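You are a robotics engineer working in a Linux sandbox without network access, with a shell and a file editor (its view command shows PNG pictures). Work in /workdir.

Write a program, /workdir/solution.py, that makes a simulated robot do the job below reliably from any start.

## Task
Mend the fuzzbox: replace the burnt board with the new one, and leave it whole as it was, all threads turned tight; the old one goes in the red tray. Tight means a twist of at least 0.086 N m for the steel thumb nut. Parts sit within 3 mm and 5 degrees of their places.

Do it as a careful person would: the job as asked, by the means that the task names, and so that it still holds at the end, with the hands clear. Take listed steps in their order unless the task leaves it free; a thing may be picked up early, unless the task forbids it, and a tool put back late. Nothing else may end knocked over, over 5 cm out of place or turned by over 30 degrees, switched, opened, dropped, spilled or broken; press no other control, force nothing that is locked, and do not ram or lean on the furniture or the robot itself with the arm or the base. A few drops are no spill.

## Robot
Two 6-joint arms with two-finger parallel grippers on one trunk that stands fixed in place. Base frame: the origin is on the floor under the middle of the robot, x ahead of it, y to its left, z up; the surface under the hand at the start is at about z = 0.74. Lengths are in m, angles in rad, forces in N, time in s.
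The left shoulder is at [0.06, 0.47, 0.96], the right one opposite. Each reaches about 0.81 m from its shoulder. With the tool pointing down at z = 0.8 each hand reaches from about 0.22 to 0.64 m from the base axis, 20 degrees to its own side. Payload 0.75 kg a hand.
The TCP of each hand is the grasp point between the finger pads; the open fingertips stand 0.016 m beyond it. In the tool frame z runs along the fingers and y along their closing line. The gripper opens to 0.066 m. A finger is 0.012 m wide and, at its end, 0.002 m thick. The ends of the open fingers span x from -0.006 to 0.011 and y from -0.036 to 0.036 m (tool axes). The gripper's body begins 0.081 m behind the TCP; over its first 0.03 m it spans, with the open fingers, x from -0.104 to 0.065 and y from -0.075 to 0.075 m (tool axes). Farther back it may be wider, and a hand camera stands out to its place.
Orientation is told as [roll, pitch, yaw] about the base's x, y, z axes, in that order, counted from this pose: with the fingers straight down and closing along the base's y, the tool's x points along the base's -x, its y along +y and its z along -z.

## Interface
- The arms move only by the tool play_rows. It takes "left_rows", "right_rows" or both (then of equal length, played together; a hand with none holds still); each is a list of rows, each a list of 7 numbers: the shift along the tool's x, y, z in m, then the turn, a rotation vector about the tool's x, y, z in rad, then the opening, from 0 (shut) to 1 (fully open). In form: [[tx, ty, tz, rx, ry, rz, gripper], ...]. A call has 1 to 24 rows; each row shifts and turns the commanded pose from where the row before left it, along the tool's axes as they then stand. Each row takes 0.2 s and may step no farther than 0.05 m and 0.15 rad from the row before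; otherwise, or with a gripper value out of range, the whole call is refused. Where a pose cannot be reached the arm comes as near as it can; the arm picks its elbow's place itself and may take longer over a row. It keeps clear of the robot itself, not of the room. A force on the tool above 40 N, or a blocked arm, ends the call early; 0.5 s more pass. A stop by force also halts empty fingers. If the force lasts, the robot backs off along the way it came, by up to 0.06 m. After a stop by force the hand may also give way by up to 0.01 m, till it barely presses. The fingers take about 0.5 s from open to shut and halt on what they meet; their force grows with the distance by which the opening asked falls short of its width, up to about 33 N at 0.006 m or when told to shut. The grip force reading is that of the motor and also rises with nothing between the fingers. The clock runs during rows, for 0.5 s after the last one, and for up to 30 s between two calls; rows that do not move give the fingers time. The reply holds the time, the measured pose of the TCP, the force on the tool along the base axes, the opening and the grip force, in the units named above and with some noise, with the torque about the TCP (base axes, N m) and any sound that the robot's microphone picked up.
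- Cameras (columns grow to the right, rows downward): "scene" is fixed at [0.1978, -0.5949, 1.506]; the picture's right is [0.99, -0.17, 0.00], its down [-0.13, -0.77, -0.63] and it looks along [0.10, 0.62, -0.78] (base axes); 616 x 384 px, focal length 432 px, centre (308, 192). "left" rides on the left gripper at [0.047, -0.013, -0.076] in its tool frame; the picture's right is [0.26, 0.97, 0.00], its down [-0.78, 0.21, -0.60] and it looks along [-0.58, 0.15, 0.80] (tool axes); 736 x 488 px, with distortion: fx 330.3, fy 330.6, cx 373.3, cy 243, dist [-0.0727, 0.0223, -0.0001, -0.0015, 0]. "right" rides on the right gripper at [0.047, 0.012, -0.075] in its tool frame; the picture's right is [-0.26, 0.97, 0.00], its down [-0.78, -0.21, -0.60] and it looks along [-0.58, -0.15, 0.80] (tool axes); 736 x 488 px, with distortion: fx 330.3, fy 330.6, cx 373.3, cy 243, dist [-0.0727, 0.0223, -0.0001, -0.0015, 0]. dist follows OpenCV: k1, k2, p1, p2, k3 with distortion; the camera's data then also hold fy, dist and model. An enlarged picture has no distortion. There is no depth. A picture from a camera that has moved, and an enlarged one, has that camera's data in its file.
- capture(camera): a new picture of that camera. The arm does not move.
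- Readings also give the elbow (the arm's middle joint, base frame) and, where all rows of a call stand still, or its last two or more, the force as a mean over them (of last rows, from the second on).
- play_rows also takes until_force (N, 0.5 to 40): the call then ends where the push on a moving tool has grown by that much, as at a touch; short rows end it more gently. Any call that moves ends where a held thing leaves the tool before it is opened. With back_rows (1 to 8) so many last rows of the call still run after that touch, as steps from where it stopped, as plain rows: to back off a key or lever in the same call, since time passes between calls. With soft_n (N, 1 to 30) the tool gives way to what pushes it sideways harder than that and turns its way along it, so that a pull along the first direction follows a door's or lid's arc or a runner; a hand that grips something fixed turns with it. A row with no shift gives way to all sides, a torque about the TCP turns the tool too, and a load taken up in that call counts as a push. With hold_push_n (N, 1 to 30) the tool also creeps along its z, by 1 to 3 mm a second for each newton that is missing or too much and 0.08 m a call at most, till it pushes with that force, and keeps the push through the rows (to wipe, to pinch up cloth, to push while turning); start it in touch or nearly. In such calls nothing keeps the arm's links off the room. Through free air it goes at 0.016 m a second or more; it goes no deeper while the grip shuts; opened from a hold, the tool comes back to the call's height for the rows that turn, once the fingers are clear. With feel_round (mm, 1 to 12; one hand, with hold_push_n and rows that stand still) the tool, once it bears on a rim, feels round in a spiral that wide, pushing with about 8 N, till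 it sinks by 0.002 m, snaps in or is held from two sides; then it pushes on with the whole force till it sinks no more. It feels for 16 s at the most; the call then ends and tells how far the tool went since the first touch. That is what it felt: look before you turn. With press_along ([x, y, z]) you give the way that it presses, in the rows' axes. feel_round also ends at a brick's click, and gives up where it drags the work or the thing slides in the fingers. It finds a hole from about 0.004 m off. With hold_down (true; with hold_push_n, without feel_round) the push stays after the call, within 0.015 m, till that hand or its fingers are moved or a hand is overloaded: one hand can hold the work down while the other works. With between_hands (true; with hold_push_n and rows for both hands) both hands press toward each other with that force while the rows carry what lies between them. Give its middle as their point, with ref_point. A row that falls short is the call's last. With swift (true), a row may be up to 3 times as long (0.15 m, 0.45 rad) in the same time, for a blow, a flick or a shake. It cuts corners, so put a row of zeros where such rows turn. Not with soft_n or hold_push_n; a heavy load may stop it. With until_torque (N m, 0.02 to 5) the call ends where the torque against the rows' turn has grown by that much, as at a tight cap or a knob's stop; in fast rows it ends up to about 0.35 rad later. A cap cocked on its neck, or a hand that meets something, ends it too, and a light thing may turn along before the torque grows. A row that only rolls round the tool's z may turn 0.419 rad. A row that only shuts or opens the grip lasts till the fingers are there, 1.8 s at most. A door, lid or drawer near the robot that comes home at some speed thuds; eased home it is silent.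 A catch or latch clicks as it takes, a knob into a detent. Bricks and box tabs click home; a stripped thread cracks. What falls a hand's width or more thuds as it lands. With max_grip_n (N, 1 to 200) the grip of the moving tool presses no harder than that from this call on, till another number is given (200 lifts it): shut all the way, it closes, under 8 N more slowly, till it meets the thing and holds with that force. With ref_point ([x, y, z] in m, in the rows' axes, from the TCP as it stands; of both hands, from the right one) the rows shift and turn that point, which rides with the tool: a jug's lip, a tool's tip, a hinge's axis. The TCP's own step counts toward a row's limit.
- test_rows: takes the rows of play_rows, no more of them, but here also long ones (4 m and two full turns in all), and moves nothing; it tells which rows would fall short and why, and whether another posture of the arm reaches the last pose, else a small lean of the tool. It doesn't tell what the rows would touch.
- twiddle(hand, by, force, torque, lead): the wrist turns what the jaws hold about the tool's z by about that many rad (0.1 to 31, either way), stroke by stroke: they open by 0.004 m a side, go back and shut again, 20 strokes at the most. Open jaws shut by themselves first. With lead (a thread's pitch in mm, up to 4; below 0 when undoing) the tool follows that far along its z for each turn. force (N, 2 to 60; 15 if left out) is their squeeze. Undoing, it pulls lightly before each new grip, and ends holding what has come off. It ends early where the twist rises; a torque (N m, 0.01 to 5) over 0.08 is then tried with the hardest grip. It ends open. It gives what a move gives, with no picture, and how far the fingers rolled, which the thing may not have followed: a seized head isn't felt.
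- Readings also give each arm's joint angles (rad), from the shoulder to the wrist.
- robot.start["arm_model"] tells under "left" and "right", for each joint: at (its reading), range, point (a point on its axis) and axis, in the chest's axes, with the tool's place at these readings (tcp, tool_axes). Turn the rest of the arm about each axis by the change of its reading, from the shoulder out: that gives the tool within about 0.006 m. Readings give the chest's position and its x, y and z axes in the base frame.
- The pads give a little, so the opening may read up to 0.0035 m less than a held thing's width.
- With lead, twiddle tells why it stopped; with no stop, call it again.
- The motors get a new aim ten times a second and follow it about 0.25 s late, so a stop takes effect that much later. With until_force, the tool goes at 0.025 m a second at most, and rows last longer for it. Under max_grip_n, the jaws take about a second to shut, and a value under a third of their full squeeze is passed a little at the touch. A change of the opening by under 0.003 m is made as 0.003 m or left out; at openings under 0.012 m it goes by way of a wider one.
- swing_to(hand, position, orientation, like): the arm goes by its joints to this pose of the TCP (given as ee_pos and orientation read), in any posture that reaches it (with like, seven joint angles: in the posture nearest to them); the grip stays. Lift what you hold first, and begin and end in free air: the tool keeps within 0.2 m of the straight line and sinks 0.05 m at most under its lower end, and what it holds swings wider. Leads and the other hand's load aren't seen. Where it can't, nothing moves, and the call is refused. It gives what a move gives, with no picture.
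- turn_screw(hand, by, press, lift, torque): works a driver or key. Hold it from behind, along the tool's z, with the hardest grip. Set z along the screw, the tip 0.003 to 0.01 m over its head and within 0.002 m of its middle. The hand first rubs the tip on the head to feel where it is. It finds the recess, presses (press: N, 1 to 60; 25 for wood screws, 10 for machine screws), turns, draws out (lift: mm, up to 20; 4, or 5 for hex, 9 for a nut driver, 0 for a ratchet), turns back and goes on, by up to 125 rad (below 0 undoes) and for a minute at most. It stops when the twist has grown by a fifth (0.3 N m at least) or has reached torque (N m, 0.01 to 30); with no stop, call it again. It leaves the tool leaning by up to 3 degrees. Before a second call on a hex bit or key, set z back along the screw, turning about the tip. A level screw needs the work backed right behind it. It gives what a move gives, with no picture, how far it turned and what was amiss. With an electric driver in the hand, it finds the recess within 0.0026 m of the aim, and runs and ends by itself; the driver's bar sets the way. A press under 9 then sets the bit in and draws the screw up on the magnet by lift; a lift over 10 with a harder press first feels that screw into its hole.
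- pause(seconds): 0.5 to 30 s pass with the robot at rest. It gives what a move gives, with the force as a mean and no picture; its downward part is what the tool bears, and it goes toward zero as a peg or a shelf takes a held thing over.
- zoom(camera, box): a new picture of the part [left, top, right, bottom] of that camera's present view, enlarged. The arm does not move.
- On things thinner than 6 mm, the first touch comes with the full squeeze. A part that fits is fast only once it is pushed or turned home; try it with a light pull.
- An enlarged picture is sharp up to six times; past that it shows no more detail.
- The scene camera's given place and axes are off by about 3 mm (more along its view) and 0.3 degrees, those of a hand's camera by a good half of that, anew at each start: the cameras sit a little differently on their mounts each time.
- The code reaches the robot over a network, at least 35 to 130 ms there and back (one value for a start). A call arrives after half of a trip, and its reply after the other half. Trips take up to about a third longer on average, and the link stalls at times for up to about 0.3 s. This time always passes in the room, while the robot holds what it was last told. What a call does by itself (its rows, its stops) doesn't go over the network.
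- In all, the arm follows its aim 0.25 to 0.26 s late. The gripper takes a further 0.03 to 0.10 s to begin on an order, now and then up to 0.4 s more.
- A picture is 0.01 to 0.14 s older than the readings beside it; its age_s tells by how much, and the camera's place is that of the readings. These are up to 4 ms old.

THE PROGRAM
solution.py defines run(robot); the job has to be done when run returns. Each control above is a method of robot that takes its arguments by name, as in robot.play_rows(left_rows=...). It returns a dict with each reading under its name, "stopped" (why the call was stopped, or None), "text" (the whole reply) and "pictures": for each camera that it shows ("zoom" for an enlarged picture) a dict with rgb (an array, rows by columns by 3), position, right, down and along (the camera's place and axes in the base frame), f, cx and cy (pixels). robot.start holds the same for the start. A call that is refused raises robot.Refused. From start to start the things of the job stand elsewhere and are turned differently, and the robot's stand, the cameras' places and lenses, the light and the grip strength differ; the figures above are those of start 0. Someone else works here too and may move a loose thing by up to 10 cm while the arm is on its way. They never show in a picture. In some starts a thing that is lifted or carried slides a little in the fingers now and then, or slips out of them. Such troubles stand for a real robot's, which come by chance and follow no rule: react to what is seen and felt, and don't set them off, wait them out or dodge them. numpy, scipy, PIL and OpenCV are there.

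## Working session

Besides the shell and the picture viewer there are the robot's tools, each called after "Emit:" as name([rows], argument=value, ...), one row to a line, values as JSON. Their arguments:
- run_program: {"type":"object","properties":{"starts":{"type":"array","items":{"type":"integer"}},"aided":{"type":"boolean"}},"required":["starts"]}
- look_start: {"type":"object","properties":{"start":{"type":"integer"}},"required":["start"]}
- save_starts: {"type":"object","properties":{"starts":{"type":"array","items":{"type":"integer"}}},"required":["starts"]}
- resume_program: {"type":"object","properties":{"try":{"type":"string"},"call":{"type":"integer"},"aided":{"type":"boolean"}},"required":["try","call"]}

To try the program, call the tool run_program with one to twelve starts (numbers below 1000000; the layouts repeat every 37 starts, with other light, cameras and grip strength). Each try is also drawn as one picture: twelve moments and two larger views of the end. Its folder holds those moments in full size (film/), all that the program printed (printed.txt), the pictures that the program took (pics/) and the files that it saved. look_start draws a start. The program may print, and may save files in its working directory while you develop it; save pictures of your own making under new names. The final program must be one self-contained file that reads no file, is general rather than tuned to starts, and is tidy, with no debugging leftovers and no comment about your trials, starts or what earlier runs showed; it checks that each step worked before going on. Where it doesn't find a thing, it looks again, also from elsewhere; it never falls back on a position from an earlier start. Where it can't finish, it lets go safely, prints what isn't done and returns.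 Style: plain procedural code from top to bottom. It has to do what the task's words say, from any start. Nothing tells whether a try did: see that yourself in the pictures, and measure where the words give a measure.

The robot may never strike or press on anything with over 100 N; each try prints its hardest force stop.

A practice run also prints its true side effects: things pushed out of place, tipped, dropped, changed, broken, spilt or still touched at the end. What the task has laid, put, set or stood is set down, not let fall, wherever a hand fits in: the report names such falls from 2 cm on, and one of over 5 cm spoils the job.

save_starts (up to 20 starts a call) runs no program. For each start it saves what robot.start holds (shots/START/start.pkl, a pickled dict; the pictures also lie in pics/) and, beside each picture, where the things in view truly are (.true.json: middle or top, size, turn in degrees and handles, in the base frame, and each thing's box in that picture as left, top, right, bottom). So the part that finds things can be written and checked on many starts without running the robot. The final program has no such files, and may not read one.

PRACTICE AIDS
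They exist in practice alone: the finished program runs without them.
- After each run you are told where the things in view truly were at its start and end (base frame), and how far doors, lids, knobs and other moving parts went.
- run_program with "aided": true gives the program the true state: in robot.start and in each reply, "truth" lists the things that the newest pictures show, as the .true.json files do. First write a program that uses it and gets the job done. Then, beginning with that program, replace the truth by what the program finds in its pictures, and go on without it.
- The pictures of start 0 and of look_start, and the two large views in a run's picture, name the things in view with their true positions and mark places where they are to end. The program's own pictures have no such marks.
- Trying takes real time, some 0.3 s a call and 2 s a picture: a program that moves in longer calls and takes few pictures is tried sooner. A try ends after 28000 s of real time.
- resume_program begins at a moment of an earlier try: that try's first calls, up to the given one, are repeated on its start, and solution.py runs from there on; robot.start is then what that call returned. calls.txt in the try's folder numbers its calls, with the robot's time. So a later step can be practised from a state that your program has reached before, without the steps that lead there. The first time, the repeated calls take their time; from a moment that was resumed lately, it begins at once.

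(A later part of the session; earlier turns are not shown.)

```bash
sed -n 420,960p /workdir/solution.py
```

```text
    """The arm that gets to all of these poses most easily."""
    return min(job.arms, key=lambda arm: max(norm(pose[:2, 3] - arm.points[1][:2]) for pose in poses))


def hand_pose(place, yaw, lean=0.0, bank=0.0):
    """Fingers down, the camera looking along yaw, the fingertips leant that way and banked to its left."""
    return frame(place, turn(yaw * Z) @ turn(bank * X) @ turn(-lean * Y) @ DOWN)


def skimming(arm, hand):
    """This pose of the hand at the height at which its load just clears the box, or the things beside it."""
    part, box = arm.held, arm.box
    underside = carry(hand @ part.in_hand, prism(oblong(*part.size), TABLE - part.level_z))
    outside = np.abs(carry(inv(box.pose), underside.mean(0))[:2]) - np.array(box.size) / 2
    gap = norm(np.maximum(outside, 0)) - norm(part.size) / 2
    return raised(hand, np.interp(gap, [0.02, 0.06], [DECK + 0.033, TABLE + 0.04]) - underside[:, 2].min())


def route_for_load(arm, goal):
    """A load stays low, so that it could not fall far, and near the robot, to pass in front of the leaflet."""
    corners = [arm.pose, goal]
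    near, far = sorted(corners, key=lambda pose: pose[0, 3])
    surplus = far[0, 3] - max(near[0, 3], 0.38)
    if surplus > 0.02 and abs(far[1, 3] - near[1, 3]) > 0.1:
        corners.insert(1, frame(-surplus * X) @ far)
    poses = [pose for start, end in zip(corners, corners[1:]) for pose in line(arm, start, end, 0.015)]
    return [skimming(arm, pose) for pose in [arm.pose] + poses]


def travel(arm, goal):
    """Go to the goal over the top of the work."""
    if norm(difference(goal, arm.pose) * [1, 1, 0, 0.1, 0.1, 0.1]) < 0.015:
        move(arm, goal)
    elif arm.held:
        move(arm, *route_for_load(arm, goal), goal, stride=0.016)
    else:
        move(arm, *[raised(pose, max(0.0, TRAVEL - pose[2, 3])) for pose in (arm.pose, goal)], goal)


def descend(arm, goal):
    """Go down to the goal as steeply as the pads slant."""
    up = Z - goal[2, 1] * goal[:3, 1]
    travel(arm, frame(0.03 * up) @ goal)
    for height in (0.016, 0.006, 0):
        move(arm, frame(height * up) @ goal, stride=0.004)
        require(arm.pose[2, 3] < goal[2, 3] + height + 0.007, f"the {arm.name} hand met something on its way down")


def rest(arm):
    """Take the hand out of the other one's way."""
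    if arm.lying_low:
        bear(arm, arm.angles, 0 * Z)
        clear = raised(arm.pose @ frame(-0.08 * Z), 0.055)
        move(arm, raised(arm.pose, 0.01), raised(arm.pose @ frame(-0.05 * Z), 0.015), clear,
             frame([0, 0.08 * arm.side, 0.02]) @ clear, stride=0.015, free=False)
        arm.lying_low = False
    elif arm.pose[2, 3] < TRAVEL:
        move(arm, raised(arm.pose, TRAVEL + 0.02 - arm.pose[2, 3]))
    if not arm.at_rest:
        if norm((arm.pose - arm.other.pose)[:3, 3]) < 0.15:
            move(arm, frame([0, 0.08 * arm.side, 0.03]) @ arm.pose, free=False)
        swing(arm, hand_pose([0.3, 0.38 * arm.side, 0.97], -0.4 * arm.side))
        arm.at_rest = True


def stand_back(job):
    for arm in sorted(job.arms, key=lambda either: either.lying_low):
        rest(arm)


# ---------------------------------------------------------------- pictures

def make_view(picture, pose):
    lens = np.array([[picture["f"], 0, picture["cx"]], [0, picture.get("fy", picture["f"]), picture["cy"]], [0, 0, 1]])
    rgb = np.asarray(picture["rgb"], np.float32)
    if "dist" in picture:
        rgb = cv2.undistort(rgb, lens, np.asarray(picture["dist"], float))
    return {"rgb": cv2.GaussianBlur(rgb, (0, 0), 0.8), "lens": lens, "pose": pose,
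            "free": np.ones(rgb.shape[:2], np.uint8)}


def blank_out(view, points):
    ring = cv2.convexHull(np.clip(project(view, points), -3e4, 3e4).round().astype(np.int32))
    cv2.fillConvexPoly(view["free"], ring, 0)


def look(arm):
    """A picture from the hand's camera once the arm has settled, with the fingers marked as in the way."""
    take_readings(arm, arm.robot.pause(seconds=0.5))
    picture = arm.robot.capture(camera=arm.name)["pictures"][arm.name]
    arm.angles = angles_at(arm, camera_pose(picture) @ inv(arm.mount), arm.angles)
    arm.pose = true_pose(arm, arm.angles, arm.fix)
    view = make_view(picture, true_camera(arm, arm.angles, arm.fix))
    for solid in FINGER:
        for side in (1, -1):
            blank_out(view, carry(arm.pose, (solid + arm.width / 2 * Y) * [1, side, 1]))
    return view


def project(view, points):
    rays = carry(inv(view["pose"]), points) @ view["lens"].T
    return rays[..., :2] / np.maximum(rays[..., 2:], 0.005)


def sample(image, pixels):
    grid = np.clip(pixels, -9, 9999).astype(np.float32).reshape(len(pixels), -1, 2)
    return cv2.remap(image, grid, None, cv2.INTER_LINEAR).reshape(pixels.shape[:-1] + image.shape[2:])


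def contrast(inner, outer, cues):
    step = np.log((inner + 12) / (outer + 12))
    plain = 2 * np.abs(step.mean(-1)) + 3 * norm(step - step.mean(-1, keepdims=True), axis=-1)
    return np.where(cues.any(-1), (step * cues).sum(-1), plain)


def outline(view, shape, pose):
    """Points of the shape that lie on its visible outlines, with outward normals in the picture and cues."""
    free, found = view["free"].copy(), []
    for solid, cue, *traits in shape:
        pixels = project(view, carry(pose, solid))
        ring = cv2.convexHull(pixels.astype(np.float32), returnPoints=False)[:, 0]
        if cue:
            after = np.roll(ring, -1)
            sides = pixels[after] - pixels[ring]
            lengths = norm(sides, axis=1) + 1e-9
            spans = np.minimum(lengths, 500)
            ends = np.cumsum(spans)
            count = max(12, int(ends[-1] / 5), min(32, int(ends[-1] / 3)))
            marks = (np.arange(count) + 0.5) * ends[-1] / count
            side = np.searchsorted(ends, marks)
            share = ((ends[side] - marks) / spans[side])[:, None]
            spots = solid[ring[side]] * share + solid[after[side]] * (1 - share)
            outward = sides[side, ::-1] * [1, -1] / lengths[side, None]
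            near = project(view, carry(pose, spots))[:, None] + outward[:, None] * [[-3], [0], [3]]
            seen = sample(free, near).all(1)
            if "top" in traits:
                seen &= spots[:, 2] > solid[:, 2].max() - 0.002
            found.append((spots[seen], outward[seen], np.tile(CUES[cue], (seen.sum(), 1))))
        corners = np.clip(pixels[ring], -3e4, 3e4).round().astype(np.int32)
        if "hollow" in traits:
            free &= cv2.polylines(cv2.fillConvexPoly(np.zeros_like(free), corners, 1), [corners], True, 1, 9)
        else:
            cv2.fillConvexPoly(free, corners, 0)
    return [np.vstack(column) for column in zip(*found)]


def find_edges(view, pixels, normals, cues, reach):
    """How far along each normal the likeliest edge lies, and how much to trust it."""
    steps = np.arange(-reach - 2, reach + 2.1, 0.5)
    spots = pixels[:, None] + normals[:, None] * steps[:, None]
    along = normals[:, None, ::-1] * [1.5, -1.5]
    colours = sum(sample(view["rgb"], spots + k * along) for k in (-1, 0, 1)) / 3
    free = sample(view["free"], spots + along * 2) & sample(view["free"], spots - along * 2)
    strength = contrast(colours[:, :-8], colours[:, 8:], cues[:, None]) * free[:, :-8] * free[:, 8:]
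    slope = norm(colours[:, 6:-2] - colours[:, 2:-6], axis=-1)
    peak = (slope[:, 1:-1] >= slope[:, :-2]) & (slope[:, 1:-1] > slope[:, 2:])
    offsets = steps[5:-5]
    merit = peak * np.tanh(strength[:, 1:-1] / 0.6) * np.exp(-0.7 * (offsets / reach) ** 2)
    best, rows = merit.argmax(1), np.arange(len(pixels))
    before, at, after = (slope[rows, best + k] for k in range(3))
    shift = offsets[best] + np.clip(0.25 * (after - before) / np.maximum(2 * at - before - after, 1e-6), -0.25, 0.25)
    return shift, np.clip((merit[rows, best] - 0.12) / 0.3, 0, 1)


def fit(view, shape, guess, slack, reaches=(12, 8, 5, 3, 3)):
    """Move the shape onto the picture's edges, held near the guess by slack (its likely
    error in shift and turn). Gives the pose and the share of the outline that lies on edges."""
    pose, stiffness = guess, np.diag(1 / np.square(slack))
    for reach in reaches:
        points, normals, cues = outline(view, shape, pose)
        if len(points) < 10:
            return pose, 0.0
        pixels = project(view, carry(pose, points))
        shift, trust = find_edges(view, pixels, normals, cues, reach)
        edges = pixels + normals * shift[:, None]
        for scale in (0.5, 0.3, 0.2):
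            placed = carry(pose, points)
            pixels = project(view, placed)
            miss = ((edges - pixels) * normals).sum(1)
            pull = np.stack([((project(view, placed + 1e-5 * axis) - pixels) * normals).sum(1) / 1e-5
                             for axis in (X, Y, Z)], 1)
            rates = np.hstack([pull, np.cross(placed - pose[:3, 3], pull)])
            weight = trust / (1 + (miss / (reach * scale)) ** 2) ** 2 / (reach / 3) ** 2
            pose = nudge(pose, np.linalg.solve(rates.T @ (rates * weight[:, None]) + stiffness,
                                               rates.T @ (weight * miss) - stiffness @ difference(pose, guess)))
    in_glare = sample(view["rgb"], pixels[:, None] + normals[:, None] * [[-2], [2]]).min((1, 2)) > 215
    return pose, np.sum(trust * (np.abs(miss) < 1.2) * ~in_glare) / (len(miss) - 0.7 * in_glare.sum() + 5)


def sweep(view, shape, guess, span, step, yaws, count):
    """The level shifts and turns of the guess whose outlines show the most contrast."""
    ticks = np.arange(-span, span + step / 2, step)
    shifts = np.stack(np.meshgrid(ticks, ticks, [0.0], indexing="ij"), -1).reshape(-1, 3)
    margin = max(2.0, 0.8 * step * view["lens"][0, 0] / norm(guess[:3, 3] - view["pose"][:3, 3]))
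    whole = dict(view, free=np.ones((1500, 1500), np.uint8), lens=view["lens"].copy())
    whole["lens"][:2, 2] += 750 - project(view, guess[:3, 3])
    hits = []
    for yaw in yaws:
        pose = nudge(guess, np.r_[0, 0, 0, yaw * Z])
        points, normals, cues = outline(whole, shape, pose)
        keep = slice(None, None, 1 + len(points) // 100)
        pixels = project(view, carry(pose, points[keep])[:, None] + shifts)
        inner, outer = pixels - margin * normals[keep, None], pixels + margin * normals[keep, None]
        free = sample(view["free"], inner) & sample(view["free"], outer)
        gain = np.tanh(contrast(sample(view["rgb"], inner), sample(view["rgb"], outer), cues[keep, None]) / 0.5)
        score = ((gain * free).sum(0) / (0.7 * free.sum(0) + 0.3 * len(free))).astype(np.float32)
        tops = np.flatnonzero(score == cv2.dilate(score.reshape(len(ticks), -1), np.ones((5, 5))).ravel())
        hits += [(score[k], frame(shifts[k]) @ pose) for k in tops[np.argsort(-score[tops])[:count]]]
    return [pose for _, pose in sorted(hits, key=lambda hit: -hit[0])[:count]]


# ---------------------------------------------------------------- finding things

def viewpoint(arm, place, distance, yaw, lean=0.0):
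    """A pose that shows the place just beyond the fingertips, or beside what they hold, swung round it into reach."""
    sight = (TIP - 0.004) * Z - arm.mount[:3, 3]
    if arm.held:
        sight, distance, yaw = np.array([-0.1, 0.7 * arm.side, 0.7]), distance + 0.1, (yaw - heading(arm, place)) / 3
    pose = hand_pose(place, yaw, lean)
    pose[:3, 3] -= pose[:3, :3] @ sight / norm(sight) * distance
    while stretch(arm, pose) > REACH + 0.015:
        axes = turn(heading(arm, pose[:3, 3]) * Z)
        pose = nudge(pose, np.r_[axes @ X * -0.002, axes @ Y * -0.02])
    return pose


def look_from(arm, pose):
    if not arm.held:
        arm.opening = SPAN
    travel(arm, pose)
    return look(arm)


def locate(view, shape, guesses, slack):
    return max((fit(view, shape, guess, slack) for guess in guesses), key=lambda found: found[1], default=(None, 0.0))


def glimpse(view, thing, least=0.5):
    """Whether the picture shows the thing about where it was; if so, its pose is renewed."""
    slack = [0.003, 0.003, 0.0007, 0.004, 0.004, 0.001] if thing.round else [0.003, 0.003, 0.002, 0.004, 0.004, 0.05]
    ways = [0 * X] + [X, -X, Y, -Y] * (thing.shape is CASE)  # whose walls show several edges side by side
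    pose, support = locate(view, thing.shape, [thing.pose @ frame(0.003 * way) for way in ways], slack)
    if support < 0.78:
        yaws = [0.0] if thing.round else [-0.14, -0.07, 0, 0.07, 0.14]
        guesses = sweep(view, thing.shape, thing.pose, 0.018, 0.002, yaws, 3)
        if thing.shape is NEW_BOARD:
            guesses.append(pose @ level(0 * Z, np.pi))
        farther = locate(view, thing.shape, guesses, slack)
        if farther[1] > support + 0.08:
            pose, support = farther
    if support > least:
        thing.pose = level(carry(pose, thing.pinch), yaw_of(pose)) @ frame(-thing.pinch)
    return support > least


def scan(job, view, thing, span):
    """Whether the picture shows the thing anywhere within span of where it was; if so, its pose is renewed."""
    yaws = [0.0] if thing.round else np.arange(36) * np.pi / 18
    step = np.clip(thing.size[0] / 18, 0.0025, 0.006)
    others = [pose_of(job, other) for other in job.things
              if other is not thing and not (thing is job.box and other.fitted)]
    guesses = [guess for guess in sweep(view, thing.shape, thing.pose, span, step, yaws, 14)
               if all(other is None or norm((guess - other)[:2, 3]) > 0.01 + thing.size[1] / 4 for other in others)]
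    slack = [0.01, 0.01, 0.002, 0.01, 0.01, 0.001] if thing.round else [0.015] * 3 + [0.08] * 3
    pose, support = locate(view, thing.shape, guesses, slack)
    if support > 0.62:
        thing.pose = level([*pose[:2, 3], thing.pose[2, 3]], yaw_of(pose))
    return support > 0.62


def search(job, arm, thing, span=0.15):
    """Look for the thing from high up and from several sides; gives True each time that it seems to show."""
    place, yaw = thing.pose[:3, 3], yaw_of(thing.pose)
    for aside, lean, shift in [(0, -0.3, (0, 0)), (0.9, -0.1, (0, 0)), (-0.7, -0.3, (0, 0)),
                               (0.5, -0.3, (-0.08, -0.08)), (0.5, -0.3, (-0.08, 0.08)), (0, 0, (0.05, 0))]:
        rest(arm.other)
        view = look_from(arm, viewpoint(arm, place + [*shift, 0], 0.22, heading(arm, place) + aside * arm.side, lean))
        thing.pose = level(place + [*shift, 0], yaw)
        if scan(job, view, thing, span):
            yield True
    thing.pose = level(place, yaw)


def inspect(arm, thing, least=0.5):
    """Whether a close look, from one side or another, shows the thing where it was."""
    for aside, lean in [(0, -0.25), (0.9, 0.05)]:
        place = thing.pose[:3, 3]
        distance = max(0.075, DECK + 0.055 - place[2])
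        view = look_from(arm, viewpoint(arm, place, distance, heading(arm, place) + aside * arm.side, lean))
        if glimpse(view, thing, least):
            return True
    return False


def find(job, arm, thing):
    """Look where the thing was; a faint match counts only once a search has found no better one."""
    rest(arm.other)
    if inspect(arm, thing, 0.6) or any(inspect(arm, thing) for _ in search(job, arm, thing)) or inspect(arm, thing):
        return
    if thing is not job.box and thing is not job.tray:  # it may have been knocked over, or pushed onto something
        thing.lost_by = arm
    raise RuntimeError(thing.name + " was not found")


def agreed_fit(views, shape, guess, slack):
    """The pose of the shape on which the pictures agree, and their mean support for it."""
    fits = [fit(view, shape, guess, slack, (5, 3, 3)) for view in views]
    weights = np.array([support for _, support in fits]) ** 4 + 1e-9
    pose = nudge(guess, np.average([difference(found, guess) for found, _ in fits], 0, weights))
    return pose, np.mean([fit(view, shape, pose, [2e-4] * 6, (3, 3))[1] for view in views])


def scan_for_round_part(job, views, part, place, span):
    """The ways in which the pictures may show a fallen knob or nut within span of the place, on the
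    cover or on the table, each as its support, pose and shape, the likeliest first."""
    found = []
    hidden = [carry(pose_of(job, other), other.fitted_shape[-1][0])
              for other in job.knobs + job.nuts if other is not part]
    for height, in_the_way in ((DECK, BUTTON), (TABLE, CLOSED)):
        for view, solid in product(views, hidden + [carry(job.box.pose, in_the_way[-1][0])]):
            blank_out(view, solid)
        for view, shape in product(views, (part.upright_shape, part.lying_shape, part.upturned_shape)):
            yaws = np.arange(8 if shape is part.lying_shape else 1) * np.pi / 8
            for guess in sweep(view, shape, level([*place[:2], height], yaw_of(part.pose)), span, 0.0025, yaws, 5):
                if over_box(job, guess) == (height == DECK) and 0.195 < guess[0, 3] < job.box.home[0, 3] + 0.14:
                    pose, support = agreed_fit(views, shape, guess, [0.003, 0.003, 0.0005, 0.004, 0.004, 0.3])
                    found.append((support, level([*pose[:2, 3], height], yaw_of(pose)), shape))
    found.sort(key=lambda way: -way[0])
    return [way for count, way in enumerate(found)
            if way[0] > 0.3 and all(norm((way[1] - better[1])[:3, 3]) > 0.02 for better in found[:count])]


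def likeness(view, colours):
    """How like one of these colours each pixel is, from 0 to 1; not a number where the fingers hide it."""
    step = np.log((view["rgb"][:, :, None] + 12) / np.add(colours, 12, dtype=np.float32))
    light = step.mean(-1)
    distance = np.square((step - light[..., None]) / 0.28).sum(-1) + np.square(light / 0.6)
    return np.where(view["free"], 1 / (1 + distance.min(-1) ** 2), np.nan)


def scan_for_flat_part(job, views, part, place, span):
    """The same for the cover or a board, which may lie at any slant: a patch of its colour with edges all round."""
    ring = prism([at for at in product(np.linspace(-1, 1, 9), repeat=2) if np.abs(at).max() == 1], 0)
    half, top = np.r_[part.size, 0] / 2, part.shape[-1][0][:, 2].max()
    rings = ring * np.array([0.6 * half, half - 0.002, half + 0.002])[:, None, None]
    images = [np.dstack([np.log(view["rgb"] + 12), likeness(view, part.colours)]) for view in views]

    def misfit(values):
        placed = rings @ Rotation.from_euler("ZXY", values[3:].T).inv().as_matrix() + values[:3].T[:, None]
        deep, inner, outer = np.stack([[sample(image, pixels) for pixels in project(view, placed)]
                                       for view, image in zip(views, images)], 1)
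        edge = np.tanh(norm((inner - outer)[..., :3], axis=-1) / 0.6) * np.minimum(1, 2 * inner[..., 3])
        return -np.nan_to_num(((deep + inner) / 2 - outer)[..., 3] + edge, nan=0.2).mean((0, 2)) / 2

    bounds = [*(place[:2, None] + [-span, span]), (TABLE, DECK + 0.03), (-2.5, 2.5), (-0.9, 0.9), (-0.9, 0.9)]
    best = min((differential_evolution(misfit, bounds, strategy="rand1bin", maxiter=300, popsize=80, seed=seed,
                                       mutation=(0.3, 0.7), recombination=0.9, polish=False, updating="deferred",
                                       vectorized=True) for seed in range(3)), key=lambda result: result.fun)
    guess = frame(best.x[:3], Rotation.from_euler("ZXY", best.x[3:]).as_matrix())
    ways_round = [agreed_fit(views, part.shape, guess @ level(-top * Z, yaw), [0.002] * 3 + [0.05] * 3)
                  for yaw in (0, np.pi)]
    pose, _ = max(ways_round, key=lambda way: way[1] + 0.025 * np.cos(yaw_of(way[0]) - yaw_of(part.pose)))
    return [(-best.fun, pose, part.shape)] if -best.fun > 0.3 else []


def look_round(arm, place, distance):
    return [look_from(arm, viewpoint(arm, place, distance, heading(arm, place) + aside * arm.side, lean))
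            for aside, lean in [(-0.9, 0), (1.2, 0), (0, -0.35)]]


def find_fallen(job, arm, part):
    """Find a fallen part from afar and see from near by how it lies; its pose and shape are renewed."""
    scan_for, near = (scan_for_round_part, 0.075) if part.round else (scan_for_flat_part, 0.13)
    best = (0.36, None, None)
    for place in part.pose[:3, 3] + [(0, 0, 0), (-0.06, -0.1, 0), (-0.06, 0.1, 0)]:
        for _, pose, _ in scan_for(job, look_round(arm, place, 0.2), part, place, 0.2)[:3]:
            if best[0] < 0.55:
                views = look_round(arm, pose[:3, 3], near + max(0, DECK - 0.005 - pose[2, 3]))
                best = max([best] + scan_for(job, views, part, pose[:3, 3], part.size[1]), key=lambda way: way[0])
        if best[0] > 0.45:
            break
    require(best[2], part.name + " was not found")
    _, part.pose, part.shape = best


def bare_table(arm, cells):
    """Which cells of the table on the arm's side show plain wood."""
    bare = np.zeros(cells.shape[:2], np.uint8)
    for place, yaw in [((0.34, 0.44), 0.1), ((0.3, 0.12), -0.2), ((0.4, 0.3), -1.4)]:
        view = look_from(arm, hand_pose([place[0], place[1] * arm.side, 1.0], yaw * arm.side, -0.35))
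        shades = np.log(cv2.GaussianBlur(view["rgb"], (0, 0), 1.5) + 12)
        smooth = cv2.morphologyEx(shades, cv2.MORPH_GRADIENT, np.ones((7, 7))).max(-1) < 0.16
        hues = -np.diff(shades, axis=-1)
        seen = sample(view["free"], project(view, cells))
        seen_hues = sample(hues, project(view, cells))[seen > 0]
        wood = np.median(seen_hues[seen_hues[:, 1] >= np.median(seen_hues[:, 1])], axis=0)
        wooden = (np.abs(hues - wood) < [0.2, 0.6 * wood[1]]).all(-1) | (view["rgb"].min(-1) > 205)
        bare |= seen & sample((smooth & wooden).astype(np.uint8), project(view, cells))
    return bare


def choose_spot(job, arm, part):
    """Whether there is a free place for the part on the arm's side of the table; if so, it is kept for it."""
    rest(arm.other)
    cells = np.stack(np.meshgrid(np.arange(0.1, 0.7, 0.004), np.arange(-0.72, 0.72, 0.004), TABLE, indexing="ij"), -1)
    cells = cells[:, :, 0]
    if arm.held is not job.cover:  # which would hide the table
        arm.bare = bare_table(arm, cells)
    bare = arm.bare * np.ones(cells.shape[:2], np.uint8)
    for other in job.things:
        for pose in (None if other.fitted else other.pose, other.spot):
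            if pose is not None and (other is not part or arm.held):
                bare[(np.abs(carry(inv(pose), cells)[..., :2]) < np.array(other.size) / 2 + 0.006).all(-1)] = 0
    room = cv2.distanceTransform(np.pad(bare, 1), cv2.DIST_L2, 5)[1:-1, 1:-1] * 0.004

    # Wood counts as table if it is near the things that stand there and no edge lies between.
    box = job.box.pose[:3, 3]
    standing = np.array([thing.pose[:2, 3] for thing in (job.box, job.tray, job.spare)])
    beyond = np.maximum(standing.min(0) - cells[..., :2], cells[..., :2] - standing.max(0)).max(-1)
    patches = cv2.connectedComponents((room > 0.009).astype(np.uint8))[1]
    away = norm(cells[..., :2] - arm.points[1][:2], axis=-1)
    allowed = ((beyond < 0.2) & np.isin(patches, patches[beyond < 0.05]) & (away > 0.24) & (away < REACH - 0.04)
               & (cells[..., 0] > NEAREST + norm(part.pinch[:2]))
               & (norm(cells - box, axis=-1) > 0.14 + part.size[1] / 2))
    detour = norm(cells - [box[0] - 0.06, box[1] + 0.2 * arm.side, TABLE], axis=-1)

    best = -np.inf
    plan = np.stack(np.meshgrid(*[np.linspace(-0.5, 0.5, 11) * max(side, 0.04) for side in part.size], 0), -1)
    for yaw in -np.pi / 2 + arm.side * np.array([0] if part.round else [0, 0.5, 1, 1.57, -0.5]):
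        offsets = (carry(level(0 * Z, yaw), plan.reshape(-1, 3))[:, :2] / 0.004).round().astype(int)
        margin = np.min([np.roll(room, -offset, (0, 1)) for offset in offsets], axis=0)
        merit = np.where(allowed & (margin > 0.009), np.minimum(margin, 0.035) - 0.08 * detour, -np.inf)
        if merit.max() > best + 0.001:
            best, part.spot = merit.max(), level([*cells.reshape(-1, 3)[merit.argmax(), :2], part.level_z], yaw)
    return best > -np.inf


# ---------------------------------------------------------------- calibration

def solve_fix(arm, sightings, box, box_slack):
    """The arm's errors, and the box's place, that best explain how its camera saw the box and the fingertips."""
    spread = np.r_[0.012, 0.008, 0.008, 0.06, 0.06, 0.1, 0.008, 0.004, 0.003, [0.0013] * 3, [0.002] * 3,
                   box_slack * np.array([1, 1, 5])]

    def placed(values):
        return level(box[:3, 3] + [*values[15:17], 0], yaw_of(box) + values[17])

    def misses(scaled):
        values = scaled * spread
        rows = [difference(true_camera(arm, angles, values[:15]) @ seen, placed(values)) for angles, seen in sightings]
        rows = (np.array(rows) / [4e-4, 4e-4, 5e-4, 3e-3, 3e-3, 2e-3]).ravel()
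        rows = np.append(rows, (carry(nudge(arm.mount, values[9:15]), arm.tips) - TIP * Z) / 3e-4)
        return np.r_[rows / (1 + (rows / 4) ** 2) ** 0.25, scaled]

    result = least_squares(misses, np.r_[arm.fix, 0, 0, 0] / spread, max_nfev=20)
    arm.fix = (result.x * spread)[:15]
    arm.pose = true_pose(arm, arm.angles, arm.fix)
    return placed(result.x * spread), np.abs(result.fun[:-len(spread)]).max()


def see_fingertips(arm, views):
    """Note where the camera sees the fingertips, which alone stay sharp in the mean of several pictures."""
    mean = dict(views[0], rgb=np.mean([view["rgb"] for view in views], axis=0),
                pose=nudge(arm.mount, arm.fix[9:]), free=np.ones_like(views[0]["free"]))
    guesses = [frame(depth * Z) for depth in (-0.003, 0, 0.003)]
    pose, support = locate(mean, FINGERTIPS, guesses, [0.002] * 3 + [0.003] * 3)
    if support > 0.7:
        arm.tips = carry(inv(mean["pose"]) @ pose, TIP * Z)


def calibrate(arm, box, box_slack):
    """Look at the box from several sides to learn where the hand truly is. Tells whether the looks agree."""
    views, sightings, arm.opening = [], [], SPAN
    rest(arm.other)
    for aside, lean, distance in [(0, -0.2, 0.14), (-1.3, 0, 0.1), (-0.5, 0.35, 0.12), (0.1, -0.3, 0.08),
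                                  (1.9, -0.2, 0.085), (1.0, 0, 0.08), (0, 0, 0.075)]:
        place = box.pose[:3, 3]
        move(arm, viewpoint(arm, place, distance, heading(arm, place) + aside * arm.side, lean))
        view = look(arm)
        views.append(view)
        guesses = sweep(view, box.shape, box.pose, 0.036 if len(sightings) < 2 else 0.012, 0.003, (-0.1, 0, 0.1), 2)
        pose, support = locate(view, box.shape, guesses, [0.015] * 3 + [0.08] * 3)
        if support > 0.45:
            sightings.append((arm.angles, inv(view["pose"]) @ pose))
            box.pose, _ = solve_fix(arm, sightings, box.pose, box_slack)
        elif len(views) > len(sightings) + 2 or (box_slack > 0.01 and not sightings):
            return False
    see_fingertips(arm, views)
    box.pose, miss = solve_fix(arm, sightings, box.pose, box_slack)
    return miss < 6


def calibrate_both(job):
    """Calibrate the nearer arm on the box, and then the other one on the place that the first has found."""
    first = best_arm(job, job.box.pose)
    return calibrate(first, job.box, 0.03) and calibrate(first.other, job.box, 0.0003)


# ---------------------------------------------------------------- handling

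def pinch_pose(arm, *grips, wanted=0.0, bank=0.0):
    """The pose for the first of these grips, each a place and a yaw, leant as near as wanted as all can be reached."""
    choices = [[hand_pose(place, yaw, lean, bank) @ frame(-PINCH) for place, yaw in grips]
               for lean in sorted(np.arange(-35, 36) * 0.02, key=lambda lean: abs(lean - wanted))]
    return min(choices, key=lambda hands: max(REACH, *(stretch(arm, hand) for hand in hands)))[0]


def grip_pose(arm, part, *poses):
    """How the arm grips the part at the first pose so that it also gets to the others:
    a round part as suits the last pose, any other across its width."""
    twist = 0 if arm.side > 0 else np.pi
    if part.round:
        first, last = (heading(arm, pose[:3, 3]) - yaw_of(pose) for pose in (poses[0], poses[-1]))
        twist = nearest_angle(FLATS[np.abs(wrap(FLATS - first)) < 2], last)
    return pinch_pose(arm, *[(carry(pose, part.pinch), yaw_of(pose) + twist) for pose in poses])


def low_pose(arm, box, tip, way):
    """The fingers lying low, their tip and the way they point given in the box's frame, mirrored for the left hand."""
    place = carry(box, np.multiply(tip, [-arm.side, 1, 1]))
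    inward = -arm.side * wrap(yaw_of(box) + np.arctan2(way[1], -arm.side * way[0]))
    inward = max(inward, (0.41 - place[0]) / 0.075)  # keeps the wrist off the robot's stand
    return hand_pose(place, -arm.side * inward, 1.1) @ frame([-0.008, 0, -TIP])


def come_in_low(arm, goal):
    swing(arm, frame([0.01, 0.05 * arm.side, 0.09]) @ goal)
    arm.opening, arm.lying_low = 0.0, True
    for height in (0.07, 0.035, 0.014, 0.005):
        move(arm, raised(goal, height), stride=0.008)
    move(arm, raised(goal, -0.003), stride=0.002, free=False)


def pressing_pose(arm, box, part):
    """How the arm's shut fingers, lying low, bear on the box while the other hand works on the part."""
    across, along, height = part.seat[:3, 3]
    if height < 0:
        tip, way = (0.033, -0.052, -0.005), (-0.56, 0.83)  # on the front rim of the open case
    elif along > 0 and across * arm.side > 0:
        tip, way = (0.005, 0.008, 0), (-0.56, 0.83)  # in the middle, for the far knob
    else:
```

```bash
sed -n 960,1250p /workdir/solution.py
```

```text
    else:
        tip, way = (0.056, 0.017, 0), (-0.87, 0.5)  # at its own end of the cover
    return low_pose(arm, box, tip, way)


def hold_box(job, arm, part):
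    """Press the box down on the table until the arm is sent to rest."""
    goal = pressing_pose(arm, job.box.pose, part)
    stand_back(job)
    come_in_low(arm, goal)
    require(abs(arm.pose[2, 3] - goal[2, 3]) < 0.005, "the holding hand met something on its way down")
    bear(arm, arm.angles, -27 * Z)
    require(abs(arm.pose[2, 3] - goal[2, 3]) < 0.007, "the holding hand slid off the box")


def reach_for(job, arm, part, hand):
    """Bring the open fingers round the part, after a last look from just above it."""
    before, view = pose_of(job, part), look_from(arm, raised(hand, 0.04))
    require(glimpse(view, job.box if part.fitted else part, 0.42), part.name + " is no longer where it was")
    arm.opening = part.width + 0.015
    try:
        descend(arm, pose_of(job, part) @ inv(before) @ hand)
    except RuntimeError:  # a loose part that the fingers can't get round is first fetched out like a fallen one
        part.lost_by = None if part.fitted else arm
        raise


def take_hold(job, arm, part, askew=False):
    grip(arm, 0)
    require(arm.width > 0.007 if askew else abs(arm.width - part.width) < 0.003, "the fingers missed " + part.name)
    part.in_hand = inv(arm.pose) @ pose_of(job, part)
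    part.in_hand[1, 3] -= carry(part.in_hand, part.pinch)[1]
    arm.held, arm.snapped = part, False


def grasp(job, arm, part, hand):
    reach_for(job, arm, part, hand)
    take_hold(job, arm, part)


def check_hold(arm):
    """See how the held part lies in the fingers now. Gives the picture, with the part marked as in the way."""
    part, view = arm.held, look(arm)
    require(arm.width > 0.004, part.name + " slipped out of the fingers")
    from_hand = dict(view, pose=inv(arm.pose) @ view["pose"])
    slack = [0.002, 0.0005, 0.001, 0.005, 0.02, 0.001 if part.round else 0.03]
    pose, support = fit(from_hand, part.shape, part.in_hand, slack)
    if support > 0.25:
        part.in_hand = pose
    for solid, *_ in part.shape:
        blank_out(view, carry(arm.pose @ part.in_hand, solid * [1.1, 1.1, 1]))
    return view


def hand_for(arm, pose):
    """The hand's pose that brings the held part to this pose; a round part ends turned if the wrist needs that."""
    hand = pose @ inv(arm.held.in_hand)
    aside = heading(arm, pose[:3, 3]) - facing(arm, hand)
    if arm.held.round and abs(aside) > 0.4:
        hand = level(pose[:3, 3], aside) @ frame(-pose[:3, 3]) @ hand
    return hand


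def let_go(arm):
    bear(arm, arm.angles, 0 * Z)
    grip(arm, arm.width + 0.014)
    arm.held = None


def withdraw(arm):
    let_go(arm)
    move(arm, raised(arm.pose, 0.035), stride=0.007, free=False)


def set_down(arm, pose):
    part = arm.held
    travel(arm, raised(hand_for(arm, pose), 0.035))
    check_hold(arm)
    hand = hand_for(arm, pose)
    for height in (0.018, 0.005):
        move(arm, raised(hand, height), stride=0.005)
    move(arm, raised(hand, -0.002), stride=0.002, free=False)
    reached = arm.pose @ part.in_hand
    require(reached[2, 3] < pose[2, 3] + 0.007, "something is in the way of " + part.name)
    part.pose, part.spot = level([*reached[:2, 3], pose[2, 3]], yaw_of(reached)), None
    withdraw(arm)


def pick_up(job, arm, part, goal):
    find(job, arm, part)
    grasp(job, arm, part, grip_pose(arm, part, part.pose, goal))
    part.spot = part.pose
    move(arm, raised(arm.pose, 0.02), stride=0.005, free=False)


def height_over_seat(job, arm):
    return (arm.pose @ arm.held.in_hand)[2, 3] - (job.box.pose @ arm.held.seat)[2, 3]


def lift_off(job, arm, start):
    """Draw the held part straight up until it is clear of its pins."""
    part = arm.held
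    move(arm, raised(start, part.depth + 0.012), stride=0.002, free=False)
    require(arm.pose[2, 3] > start[2, 3] + part.depth + 0.002, part.name + " does not come off")
    part.pose = pose_of(job, part)
    set_fitted(job, part, False)


def sight_seat(job, arm):
    """Carry the held part over the box and see where exactly its seat is."""
    part = arm.held
    hand = raised(hand_for(arm, job.box.pose @ part.seat), 0.05 - part.seat[2, 3])
    travel(arm, hand @ frame(-0.022 * X) if part.pin else hand)
    view = check_hold(arm)
    if not part.pin or not glimpse(view, job.box):
        watch_box(job, arm)
    if not part.pin:
        return job.box.pose @ part.seat
    pose, support = fit(view, part.pin, job.box.pose, [0.0015, 0.0015, 1e-4, 1e-4, 1e-4, 1e-4], (6, 4, 3, 3))
    return (pose if support > 0.25 else job.box.pose) @ part.seat


def lower_in(job, arm, gap):
    """Lower the held part onto its seat, trying round about until it sinks to within this gap of it."""
    part = arm.held
    for count in range(6):
        offset = (0.0005 if part.pin else 0.0009) * np.sqrt(count) * turn(2.4 * count * Z) @ X
        hand = hand_for(arm, frame(offset) @ sight_seat(job, arm))
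        travel(arm, raised(hand, part.depth + 0.02))
        for height in (0.012, 0.007, 0.003):
            move(arm, raised(hand, part.depth + height), stride=0.002)
        move(arm, raised(hand, -0.002), stride=0.0012, free=False)
        if height_over_seat(job, arm) > 0.002:
            bear(arm, arm.angles, -11 * Z)
        if arm.width > 0.004 and height_over_seat(job, arm) < gap:
            return
        move(arm, raised(arm.pose, 0.015), stride=0.003, free=False)
    raise RuntimeError(part.name + " does not go onto its seat")


def watch_box(job, arm):
    """Have the other hand make sure that the box is still there while this one's load hides it."""
    before, place, other = job.box.pose, job.box.pose[:3, 3], arm.other
    view = look_from(other, viewpoint(other, place, 0.22, heading(other, place), 0.45))
    blank_out(view, carry(arm.pose @ arm.held.in_hand, arm.held.shape[-1][0] * [1.05, 1.05, 1]))
    require(glimpse(view, job.box, 0.35) and norm((job.box.pose - before)[:2, 3]) < 0.012,
            "the fuzzbox is no longer where it was")
    job.box.pose = before


# ---------------------------------------------------------------- steps

def get_bearings(job, box):
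    """Find the box, calibrate the arms on it, and find the new board and the red tray."""
    box.pose = level([0.39, 0.03, DECK])
    require(any(calibrate_both(job) for arm in job.arms for _ in search(job, arm, box, 0.2)),
            "the fuzzbox was not seen clearly")
    box.home = box.pose
    for arm, thing, height in zip(job.arms, (job.spare, job.tray), (TABLE + 0.004, TABLE)):
        thing.pose = level([box.pose[0, 3], box.pose[1, 3] + 0.28 * arm.side, height])
        require(any(inspect(arm, thing) for _ in search(job, arm, thing, 0.18)), thing.name + " was not found")
    job.spare.home = job.spare.pose  # the middle of the tray that it comes in


def shift_box(job, goal):
    """Take the closed box by its footswitch, just clear of the table, to the goal. Tells whether it had to be moved."""
    box, arm = job.box, best_arm(job, job.box.pose, goal)
    for count in range(4):
        find(job, arm, box)
        if norm(difference(goal, box.pose) * [1, 1, 0, 0, 0, 0.1]) < 0.01:
            return count > 0
        grasp(job, arm, job.cover, grip_pose(arm, job.cover, box.pose, goal))
        hand = hand_for(arm, goal)
        try:
            move(arm, raised(arm.pose, 0.018), raised(hand, 0.018), hand, stride=0.006, free=False)
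        finally:  # wherever the hand has stopped, the box is lowered before it is let go
            if arm.width > 0.004:
                move(arm, raised(arm.pose, hand[2, 3] - arm.pose[2, 3]), stride=0.004, free=False)
            reached = arm.pose @ job.cover.in_hand
            box.pose = level([*reached[:2, 3], DECK], yaw_of(reached))
            withdraw(arm)
    raise RuntimeError("the fuzzbox does not follow the hand")


def draw_up_box(job, box):
    """Set the box where both hands get at it, clear of the trays, and keep a place free for the cover."""
    x, y = np.clip(box.pose[:2, 3], [0.382, -0.045], [0.405, 0.045])
    y = np.clip(y, job.tray.pose[1, 3] + 0.2, job.spare.pose[1, 3] - 0.2)
    if shift_box(job, level([x, y, DECK], np.clip(yaw_of(box.pose), -1.9, -1.7))):
        require(calibrate_both(job), "the fuzzbox was not seen clearly")
    require(any(choose_spot(job, arm, job.cover) for arm in job.arms), "there is no room on the table for the cover")


def put_back_box(job, box):
    shift_box(job, box.home)


def begin_removal(job, arm, part):
    require(choose_spot(job, arm, part), "there is no room on the table for " + part.name)
    find(job, arm, job.box)


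def unplug(job, arm, part, hand):
    """Pull a push-fit part off, harder and harder, while the other hand holds the box down."""
    hold_box(job, arm.other, part)
    grasp(job, arm, part, hand)
    start, angles = arm.pose, arm.angles
    for force in range(6, 36, 2):
        reply = bear(arm, angles, force * Z)
        if "pop" in reply["text"] or arm.pose[2, 3] > start[2, 3] + 0.004:
            break
    lift_off(job, arm, start)
    rest(arm.other)


def push_home(job, arm):
    """Push the held part down, harder and harder, until it snaps in."""
    angles = arm.angles
    for force in range(13, 41, 3):
        if not arm.snapped:
            bear(arm, angles, -force * Z)
    require(arm.snapped, arm.held.name + " does not snap in")


def take_off_knob(job, knob):
    arm = best_arm(job, pose_of(job, knob))
    begin_removal(job, arm, knob)
    place = carry(pose_of(job, knob), knob.pinch)
    held_from = facing(arm.other, pressing_pose(arm.other, job.box.pose, knob))
    yaws = [yaw for yaw in yaw_of(job.box.pose) + FLATS if 1.3 < wrap(held_from - yaw) * arm.side < 2.1]
    unplug(job, arm, knob, pinch_pose(arm, (place, nearest_angle(yaws, heading(arm, place)))))
    set_down(arm, knob.spot)


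def nut_pose(job, nut, yaw):
    return hand_pose(pose_of(job, nut)[:3, 3] + (0.0035 + TIP) * Z, yaw)


def reach_for_nut(job, arm, nut):
    reach_for(job, arm, nut, nut_pose(job, nut, heading(arm, pose_of(job, nut)[:3, 3])))


def wind_back(job, arm, nut, angle, inset=0.0005):
    """Open, turn the wrist to this angle from its middle, see where the nut is now and
    take it again, by inset off the wrist's axis toward the middle of the pads."""
    if arm.opening == 0:
        bear(arm, arm.angles, 3 * Z)
    grip(arm, 0.042)
    roll(arm, arm.side * arm.angles[5] + angle)
    require(glimpse(look(arm), job.box, 0.35), "the fuzzbox is no longer where it was")
    goal = nut_pose(job, nut, facing(arm, arm.pose)) @ frame(-inset * X)
    for allowed in np.linspace(0.001, 0.0018, 9):
        if norm(difference(goal, arm.pose)[:3] / [1, 1, 1.6]) > allowed:
            move(arm, goal, stride=0.002)
    grip(arm, 0)
    require(abs(arm.width - nut.width) < 0.003, "the fingers missed " + nut.name)
    bear(arm, arm.angles, -7 * Z)


def screw(job, arm, nut, angle, pace=0.4, **options):
    """Turn the nut clockwise, keeping count of its height. Tells whether the twist ended the turn."""
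    before = arm.angles[5]
    stopped = roll(arm, angle, pace, **options)["stopped"]
    nut.rise += arm.side * (arm.angles[5] - before) * LEAD
    nut.seat[2, 3] = np.clip(nut.rise, 0, THREAD)
    set_fitted(job, nut, True)
    return stopped


def comes_off(job, arm, nut):
    """Lift the nut a little and see whether the box stays behind."""
    wind_back(job, arm, nut, STROKE / 2)
    screw(job, arm, nut, -STROKE / 2)
    start = arm.pose
    nut.in_hand = inv(start) @ level([*start[:2, 3], pose_of(job, nut)[2, 3]], yaw_of(job.box.pose))
    arm.held, arm.snapped = nut, False
    move(arm, raised(start, 0.012), stride=0.002, free=False)
    box, _ = fit(check_hold(arm), CLOSED, job.box.pose, [0.005] * 3 + [0.05] * 3)
    gap = (arm.pose @ nut.in_hand - box @ nut.seat)[2, 3]
    if gap < 0.005:
        move(arm, start, stride=0.002, free=False)
        let_go(arm)
    return gap >= 0.005


def take_off_nut(job, nut):
    arm = best_arm(job, pose_of(job, nut))
    begin_removal(job, arm, nut)
    reach_for_nut(job, arm, nut)
    for _ in range(14):
        if nut.rise > THREAD and comes_off(job, arm, nut):
```

```bash
sed -n 1250,1540p /workdir/solution.py
```

```text
        if nut.rise > THREAD and comes_off(job, arm, nut):
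            lift_off(job, arm, arm.pose)
            return set_down(arm, nut.spot)
        wind_back(job, arm, nut, STROKE / 2)
        screw(job, arm, nut, -STROKE)
    raise RuntimeError(nut.name + " does not come off")


def take_off_cover(job, cover):
    arm = next((arm for arm in job.arms if choose_spot(job, arm, cover)), None)
    require(arm, "there is no room on the table for the cover")
    find(job, arm, job.box)
    grasp(job, arm, cover, grip_pose(arm, cover, job.box.pose, cover.spot))
    lift_off(job, arm, arm.pose)
    set_down(arm, cover.spot)


def take_out_board(job, board):
    arm = best_arm(job, pose_of(job, board), job.tray.pose)
    find(job, arm, job.box)
    unplug(job, arm, board, grip_pose(arm, board, pose_of(job, board)))
    move(arm, raised(arm.pose, 0.045), stride=0.007)


def tray_place(job, arm):
    """Where the burnt board goes in the red tray: square to its walls, the way round that suits the arm."""
    place, square = job.tray.pose[:3, 3], yaw_of(job.tray.pose)
    handy = heading(arm, place) + (0 if arm.side > 0 else np.pi)
    return level(place + 0.004 * Z, nearest_angle(square + np.arange(4) * np.pi / 2, handy))


def lay_in_tray(job, arm):
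    travel(arm, raised(hand_for(arm, tray_place(job, arm)), 0.04))
    arm.held.shape = BURNT_BOARD_ON_RED
    if not glimpse(check_hold(arm), job.tray):
        find(job, arm, job.tray)
    set_down(arm, tray_place(job, arm))


def lies_in_tray(job, arm, board):
    board.shape = BURNT_BOARD_ON_RED if norm((board.pose - job.tray.pose)[:2, 3]) < 0.06 else BURNT_BOARD
    find(job, arm, board)
    find(job, arm, job.tray)
    return (np.abs(carry(inv(job.tray.pose) @ board.pose, PLATE)[:, :2]) < np.array(job.tray.size) / 2).all()


def put_in_tray(job, board):
    arm = next((arm for arm in job.arms if arm.held), best_arm(job, board.pose, job.tray.pose))
    if not arm.held:
        if lies_in_tray(job, arm, board):
            return
        pick_up(job, arm, board, tray_place(job, arm))
    lay_in_tray(job, arm)
    require(lies_in_tray(job, arm, board), board.name + " is not in the red tray")


def fetch(job, part, gap):
    """Pick the part up and lower it onto its seat. Gives the arm that holds it there."""
    arm = best_arm(job, part.pose, job.box.pose @ part.seat)
    if not part.pin:  # a large part will hide the box, so the hand looks first, from where it will stand
        find(job, arm, job.box)
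        glimpse(look_from(arm, raised(grip_pose(arm, part, job.box.pose @ part.seat, part.pose), 0.06)), job.box)
    pick_up(job, arm, part, job.box.pose @ part.seat)
    lower_in(job, arm, gap)
    return arm


def plug_in(job, part):
    arm = fetch(job, part, part.depth / 2 + 0.0005)
    push_home(job, arm)
    set_fitted(job, part, True)
    withdraw(arm)


def put_on(job, part):
    arm = fetch(job, part, 0.0045)
    part.rise = part.seat[2, 3]
    set_fitted(job, part, True)
    withdraw(arm)


def run_down(job, arm, nut):
    """Give the nut one stroke, near the cover a slow one in overlapping parts. Tells whether the twist rose."""
    wind_back(job, arm, nut, -STROKE / 2)
    if nut.rise > 0.0015:
        return screw(job, arm, nut, STROKE, until_torque=0.08)
    for _ in range(3):
        if screw(job, arm, nut, (STROKE + 0.4) / 3, 0.085, until_torque=0.08):
            return True
        screw(job, arm, nut, -0.2)
    return False


def tighten(job, nut):
    """Run the nut down until the twist rises, then try it with twice the twist that counts as tight."""
    arm = best_arm(job, pose_of(job, nut))
    find(job, arm, job.box)
    reach_for_nut(job, arm, nut)
    for _ in range(14):
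        if run_down(job, arm, nut):
            withdraw(arm)
            swing(arm, raised(arm.pose, 0.02))
            reach_for_nut(job, arm, nut)
            wind_back(job, arm, nut, 0, 0.002)
            if screw(job, arm, nut, 0.7, 0.03, until_torque=2 * TIGHT):
                screw(job, arm, nut, 0.06, 0.03)
                withdraw(arm)
                stand_back(job)
                return require(nut.rise < 0.0015, nut.name + " jams before it is down")
    raise RuntimeError(nut.name + " does not get tight")


# ---------------------------------------------------------------- the job

def empty_hands(job):
    """Set down what the hands hold, note where anything fell that they have lost, and bring them to rest."""
    for arm in job.arms:
        part = arm.held
        if part:
            grip(arm, 0)
            set_fitted(job, part, arm.snapped or (part.fitted and height_over_seat(job, arm) < part.depth))
            reached = arm.pose @ part.in_hand
            part.pose = level([*reached[:2, 3], part.level_z], yaw_of(reached))
            if not part.fitted and arm.width < 0.004:
                part.lost_by = arm
        if part and not part.fitted and arm.width >= 0.004:
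            move(arm, raised(arm.pose, 0.03), stride=0.004, free=False)
            rest(arm.other)
            if part is job.burnt:
                lay_in_tray(job, arm)
                continue
            if part.spot is None or norm((part.spot - part.pose)[:2, 3]) < 0.01:
                choose_spot(job, arm, part)
            set_down(arm, part.spot)
        elif arm.opening == 0 and not arm.lying_low and not arm.at_rest:
            withdraw(arm)
    stand_back(job)


def retrieve_flat_part(job, arm, part):
    """Take hold of the fallen cover or board, the hand following its slant as far as there is room."""
    find_fallen(job, arm, part)
    place = carry(part.pose, part.pinch)
    yaw, bank, pitch = Rotation.from_matrix(part.pose[:3, :3]).as_euler("ZXY")
    off_the_stand = 8 * max(0, NEAREST - 0.02 - place[0]) * np.sin(yaw)
    bank = np.clip(off_the_stand if off_the_stand or part is job.cover else bank, -0.5, 0.5)
    part.pose = hand_pose(place, yaw, -pitch, bank) @ frame(axes=DOWN) @ frame(-part.pinch)  # as the pads will turn it
    hand = pinch_pose(arm, (place, yaw if arm.side > 0 else yaw + np.pi),
                      wanted=np.clip(-pitch * arm.side, -0.4, 0.4), bank=bank * arm.side)
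    arm.opening = part.width + 0.02
    descend(arm, hand)
    grip(arm, 0)
    if arm.width < 0.004 and part is job.burnt:  # it lies upside down, and is taken by its edges
        grip(arm, SPAN)
        move(arm, raised(hand, -0.008), stride=0.002, free=False)
        part.pose = raised(part.pose, -0.007)
    take_hold(job, arm, part, askew=True)


def nearest_obstacle(job, pose):
    """The yaw and distance from a fallen part to what stands nearest to it."""
    obstacles = carry(job.box.pose, prism(STUDS + SHAFTS + [SWITCH], 0))
    if not over_box(job, pose):
        obstacles = [small.pose[:3, 3] for small in job.knobs + job.nuts if not small.fitted and not small.lost_by]
        for middle, thing in ((job.box.pose, job.box), (job.tray.pose, job.tray), (job.spare.home, job.tray)):
            half, place = np.r_[thing.size, 0] / 2, (inv(middle) @ pose)[:3, 3]
            obstacles.extend(carry(middle, np.clip(place + [X, -X, Y, -Y], -half, half)))
    way = min((obstacles - pose[:3, 3])[:, :2], key=norm)
    return np.arctan2(way[1], way[0]), norm(way)


def fallen_grip_pose(job, arm, part, tipping_yaw):
    """How to grip a fallen knob or nut: across its axis if there is room, else with the fingers along what is
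    nearest. On the cover the hand leans back, so that it can tip the part farther forward."""
    place, (toward, room) = carry(part.pose, part.pinch), nearest_obstacle(job, part.pose)
    if place[0] < NEAREST - 0.02:  # only so does the hand clear the robot's stand
        return pinch_pose(arm, (place, 0.0), wanted=-0.3)
    on_cover, lying = over_box(job, part.pose), part.shape is part.lying_shape
    yaw = yaw_of(part.pose) if lying and room > (0.028 if on_cover else 0.04) else toward
    handy = heading(arm, place) + 1.4 * arm.side * (on_cover and part.shape is part.upturned_shape)
    yaw = nearest_angle([yaw, yaw + np.pi], tipping_yaw if lying else handy)
    lean = -0.36 * (part.shape is not part.upright_shape) if on_cover else 0.2 * np.cos(yaw - toward) * (room < 0.02)
    return pinch_pose(arm, (place, yaw), wanted=lean)


def retrieve_round_part(job, arm, part):
    """Take hold of a fallen knob or nut, tipping it over on the middle of the cover until it is
    the right way up. A nut that has fallen back on its stud stays there."""
    find(job, arm, job.box)
    seat = job.box.pose @ part.seat
    for _ in range(7):
        find_fallen(job, arm, part)
        if part.pose[1, 3] * arm.side < -0.05 and not over_box(job, part.pose):
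            rest(arm)
            arm, part.spot = arm.other, None
            continue
        tipping = low_pose(arm, job.box.pose, (0, 0.007, 0.003), (-0.94, 0.33))
        upright = part.shape is part.upright_shape
        if upright and norm((part.pose - seat)[:2, 3]) < 0.007:
            if part.shape is NUT:
                return set_fitted(job, part, True)
            part.pose = raised(seat, part.depth / 2)
        arm.opening = part.width + 0.015
        descend(arm, fallen_grip_pose(job, arm, part, facing(arm, tipping)))
        take_hold(job, arm, part, askew=not upright)
        if upright:
            return
        move(arm, raised(arm.pose, TRAVEL + 0.05 - arm.pose[2, 3]), stride=0.008, free=False)
        come_in_low(arm, tipping)
        part.pose = level([*carry(arm.pose, PINCH)[:2], DECK])
        let_go(arm)
        rest(arm)
    raise RuntimeError(part.name + " does not stand upright")


def recover(job):
    """After something went wrong, get every part either onto its seat or onto the table."""
    empty_hands(job)
    for part in job.things:
        if part.lost_by:
            retrieve = retrieve_round_part if part.round else retrieve_flat_part
            retrieve(job, part.lost_by, part)
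            part.lost_by = None
            empty_hands(job)


def finish(job):
    """Leave the hands empty and clear; a part that can't be set on the table stays on what stopped it."""
    if not any(attempt(job, empty_hands) for _ in range(3)):
        for arm in job.arms:
            if arm.held:
                withdraw(arm)
        stand_back(job)


def attempt(job, action, *things):
    """Whether the action went through; if not, says why."""
    try:
        action(job, *things)
    except Exception as trouble:
        print("Trouble:", trouble)
        return False
    return True


def carry_out(job, step, thing):
    fitted = thing.fitted
    for _ in range(4):
        if attempt(job, step, thing):
            return True
        if not any(attempt(job, recover) for _ in range(3)):
            return False
        if thing.fitted != fitted:
            return True
    return False


def steps_of(job):
    steps = [(get_bearings, job.box, "find {}, the new board and the red tray"),
             (draw_up_box, job.box, "set {} within reach")]
    steps += [(take_off_knob, knob, "pull off {}") for knob in job.knobs]
    steps += [(take_off_nut, nut, "unscrew {}") for nut in job.nuts]
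    steps += [(take_off_cover, job.cover, "lift off {}"), (take_out_board, job.burnt, "pull out {}"),
              (put_in_tray, job.burnt, "put {} in the red tray"), (plug_in, job.spare, "plug in {}"),
              (put_on, job.cover, "put {} back on")]
    for nut in job.nuts:
        steps += [(put_on, nut, "put {} back on"), (tighten, nut, "tighten {}")]
    steps += [(plug_in, knob, "push {} back on") for knob in job.knobs]
    return steps + [(put_back_box, job.box, "put {} back in its place")]


def run(robot):
    job = new_job(robot)
    steps, undone = steps_of(job), []
    for count, (step, thing, _) in enumerate(steps):
        if carry_out(job, step, thing):
            continue
        undone.append(steps[count])
        if step not in (put_in_tray, tighten):  # nothing else waits for these two
            undone += steps[count + 1:]
            break
    if not attempt(job, finish):
        print("Not done: take the hands clear")
    for _, thing, wording in undone:
        print("Not done:", wording.format(thing.name))
    if not undone:
        print("The fuzzbox is mended.")
```

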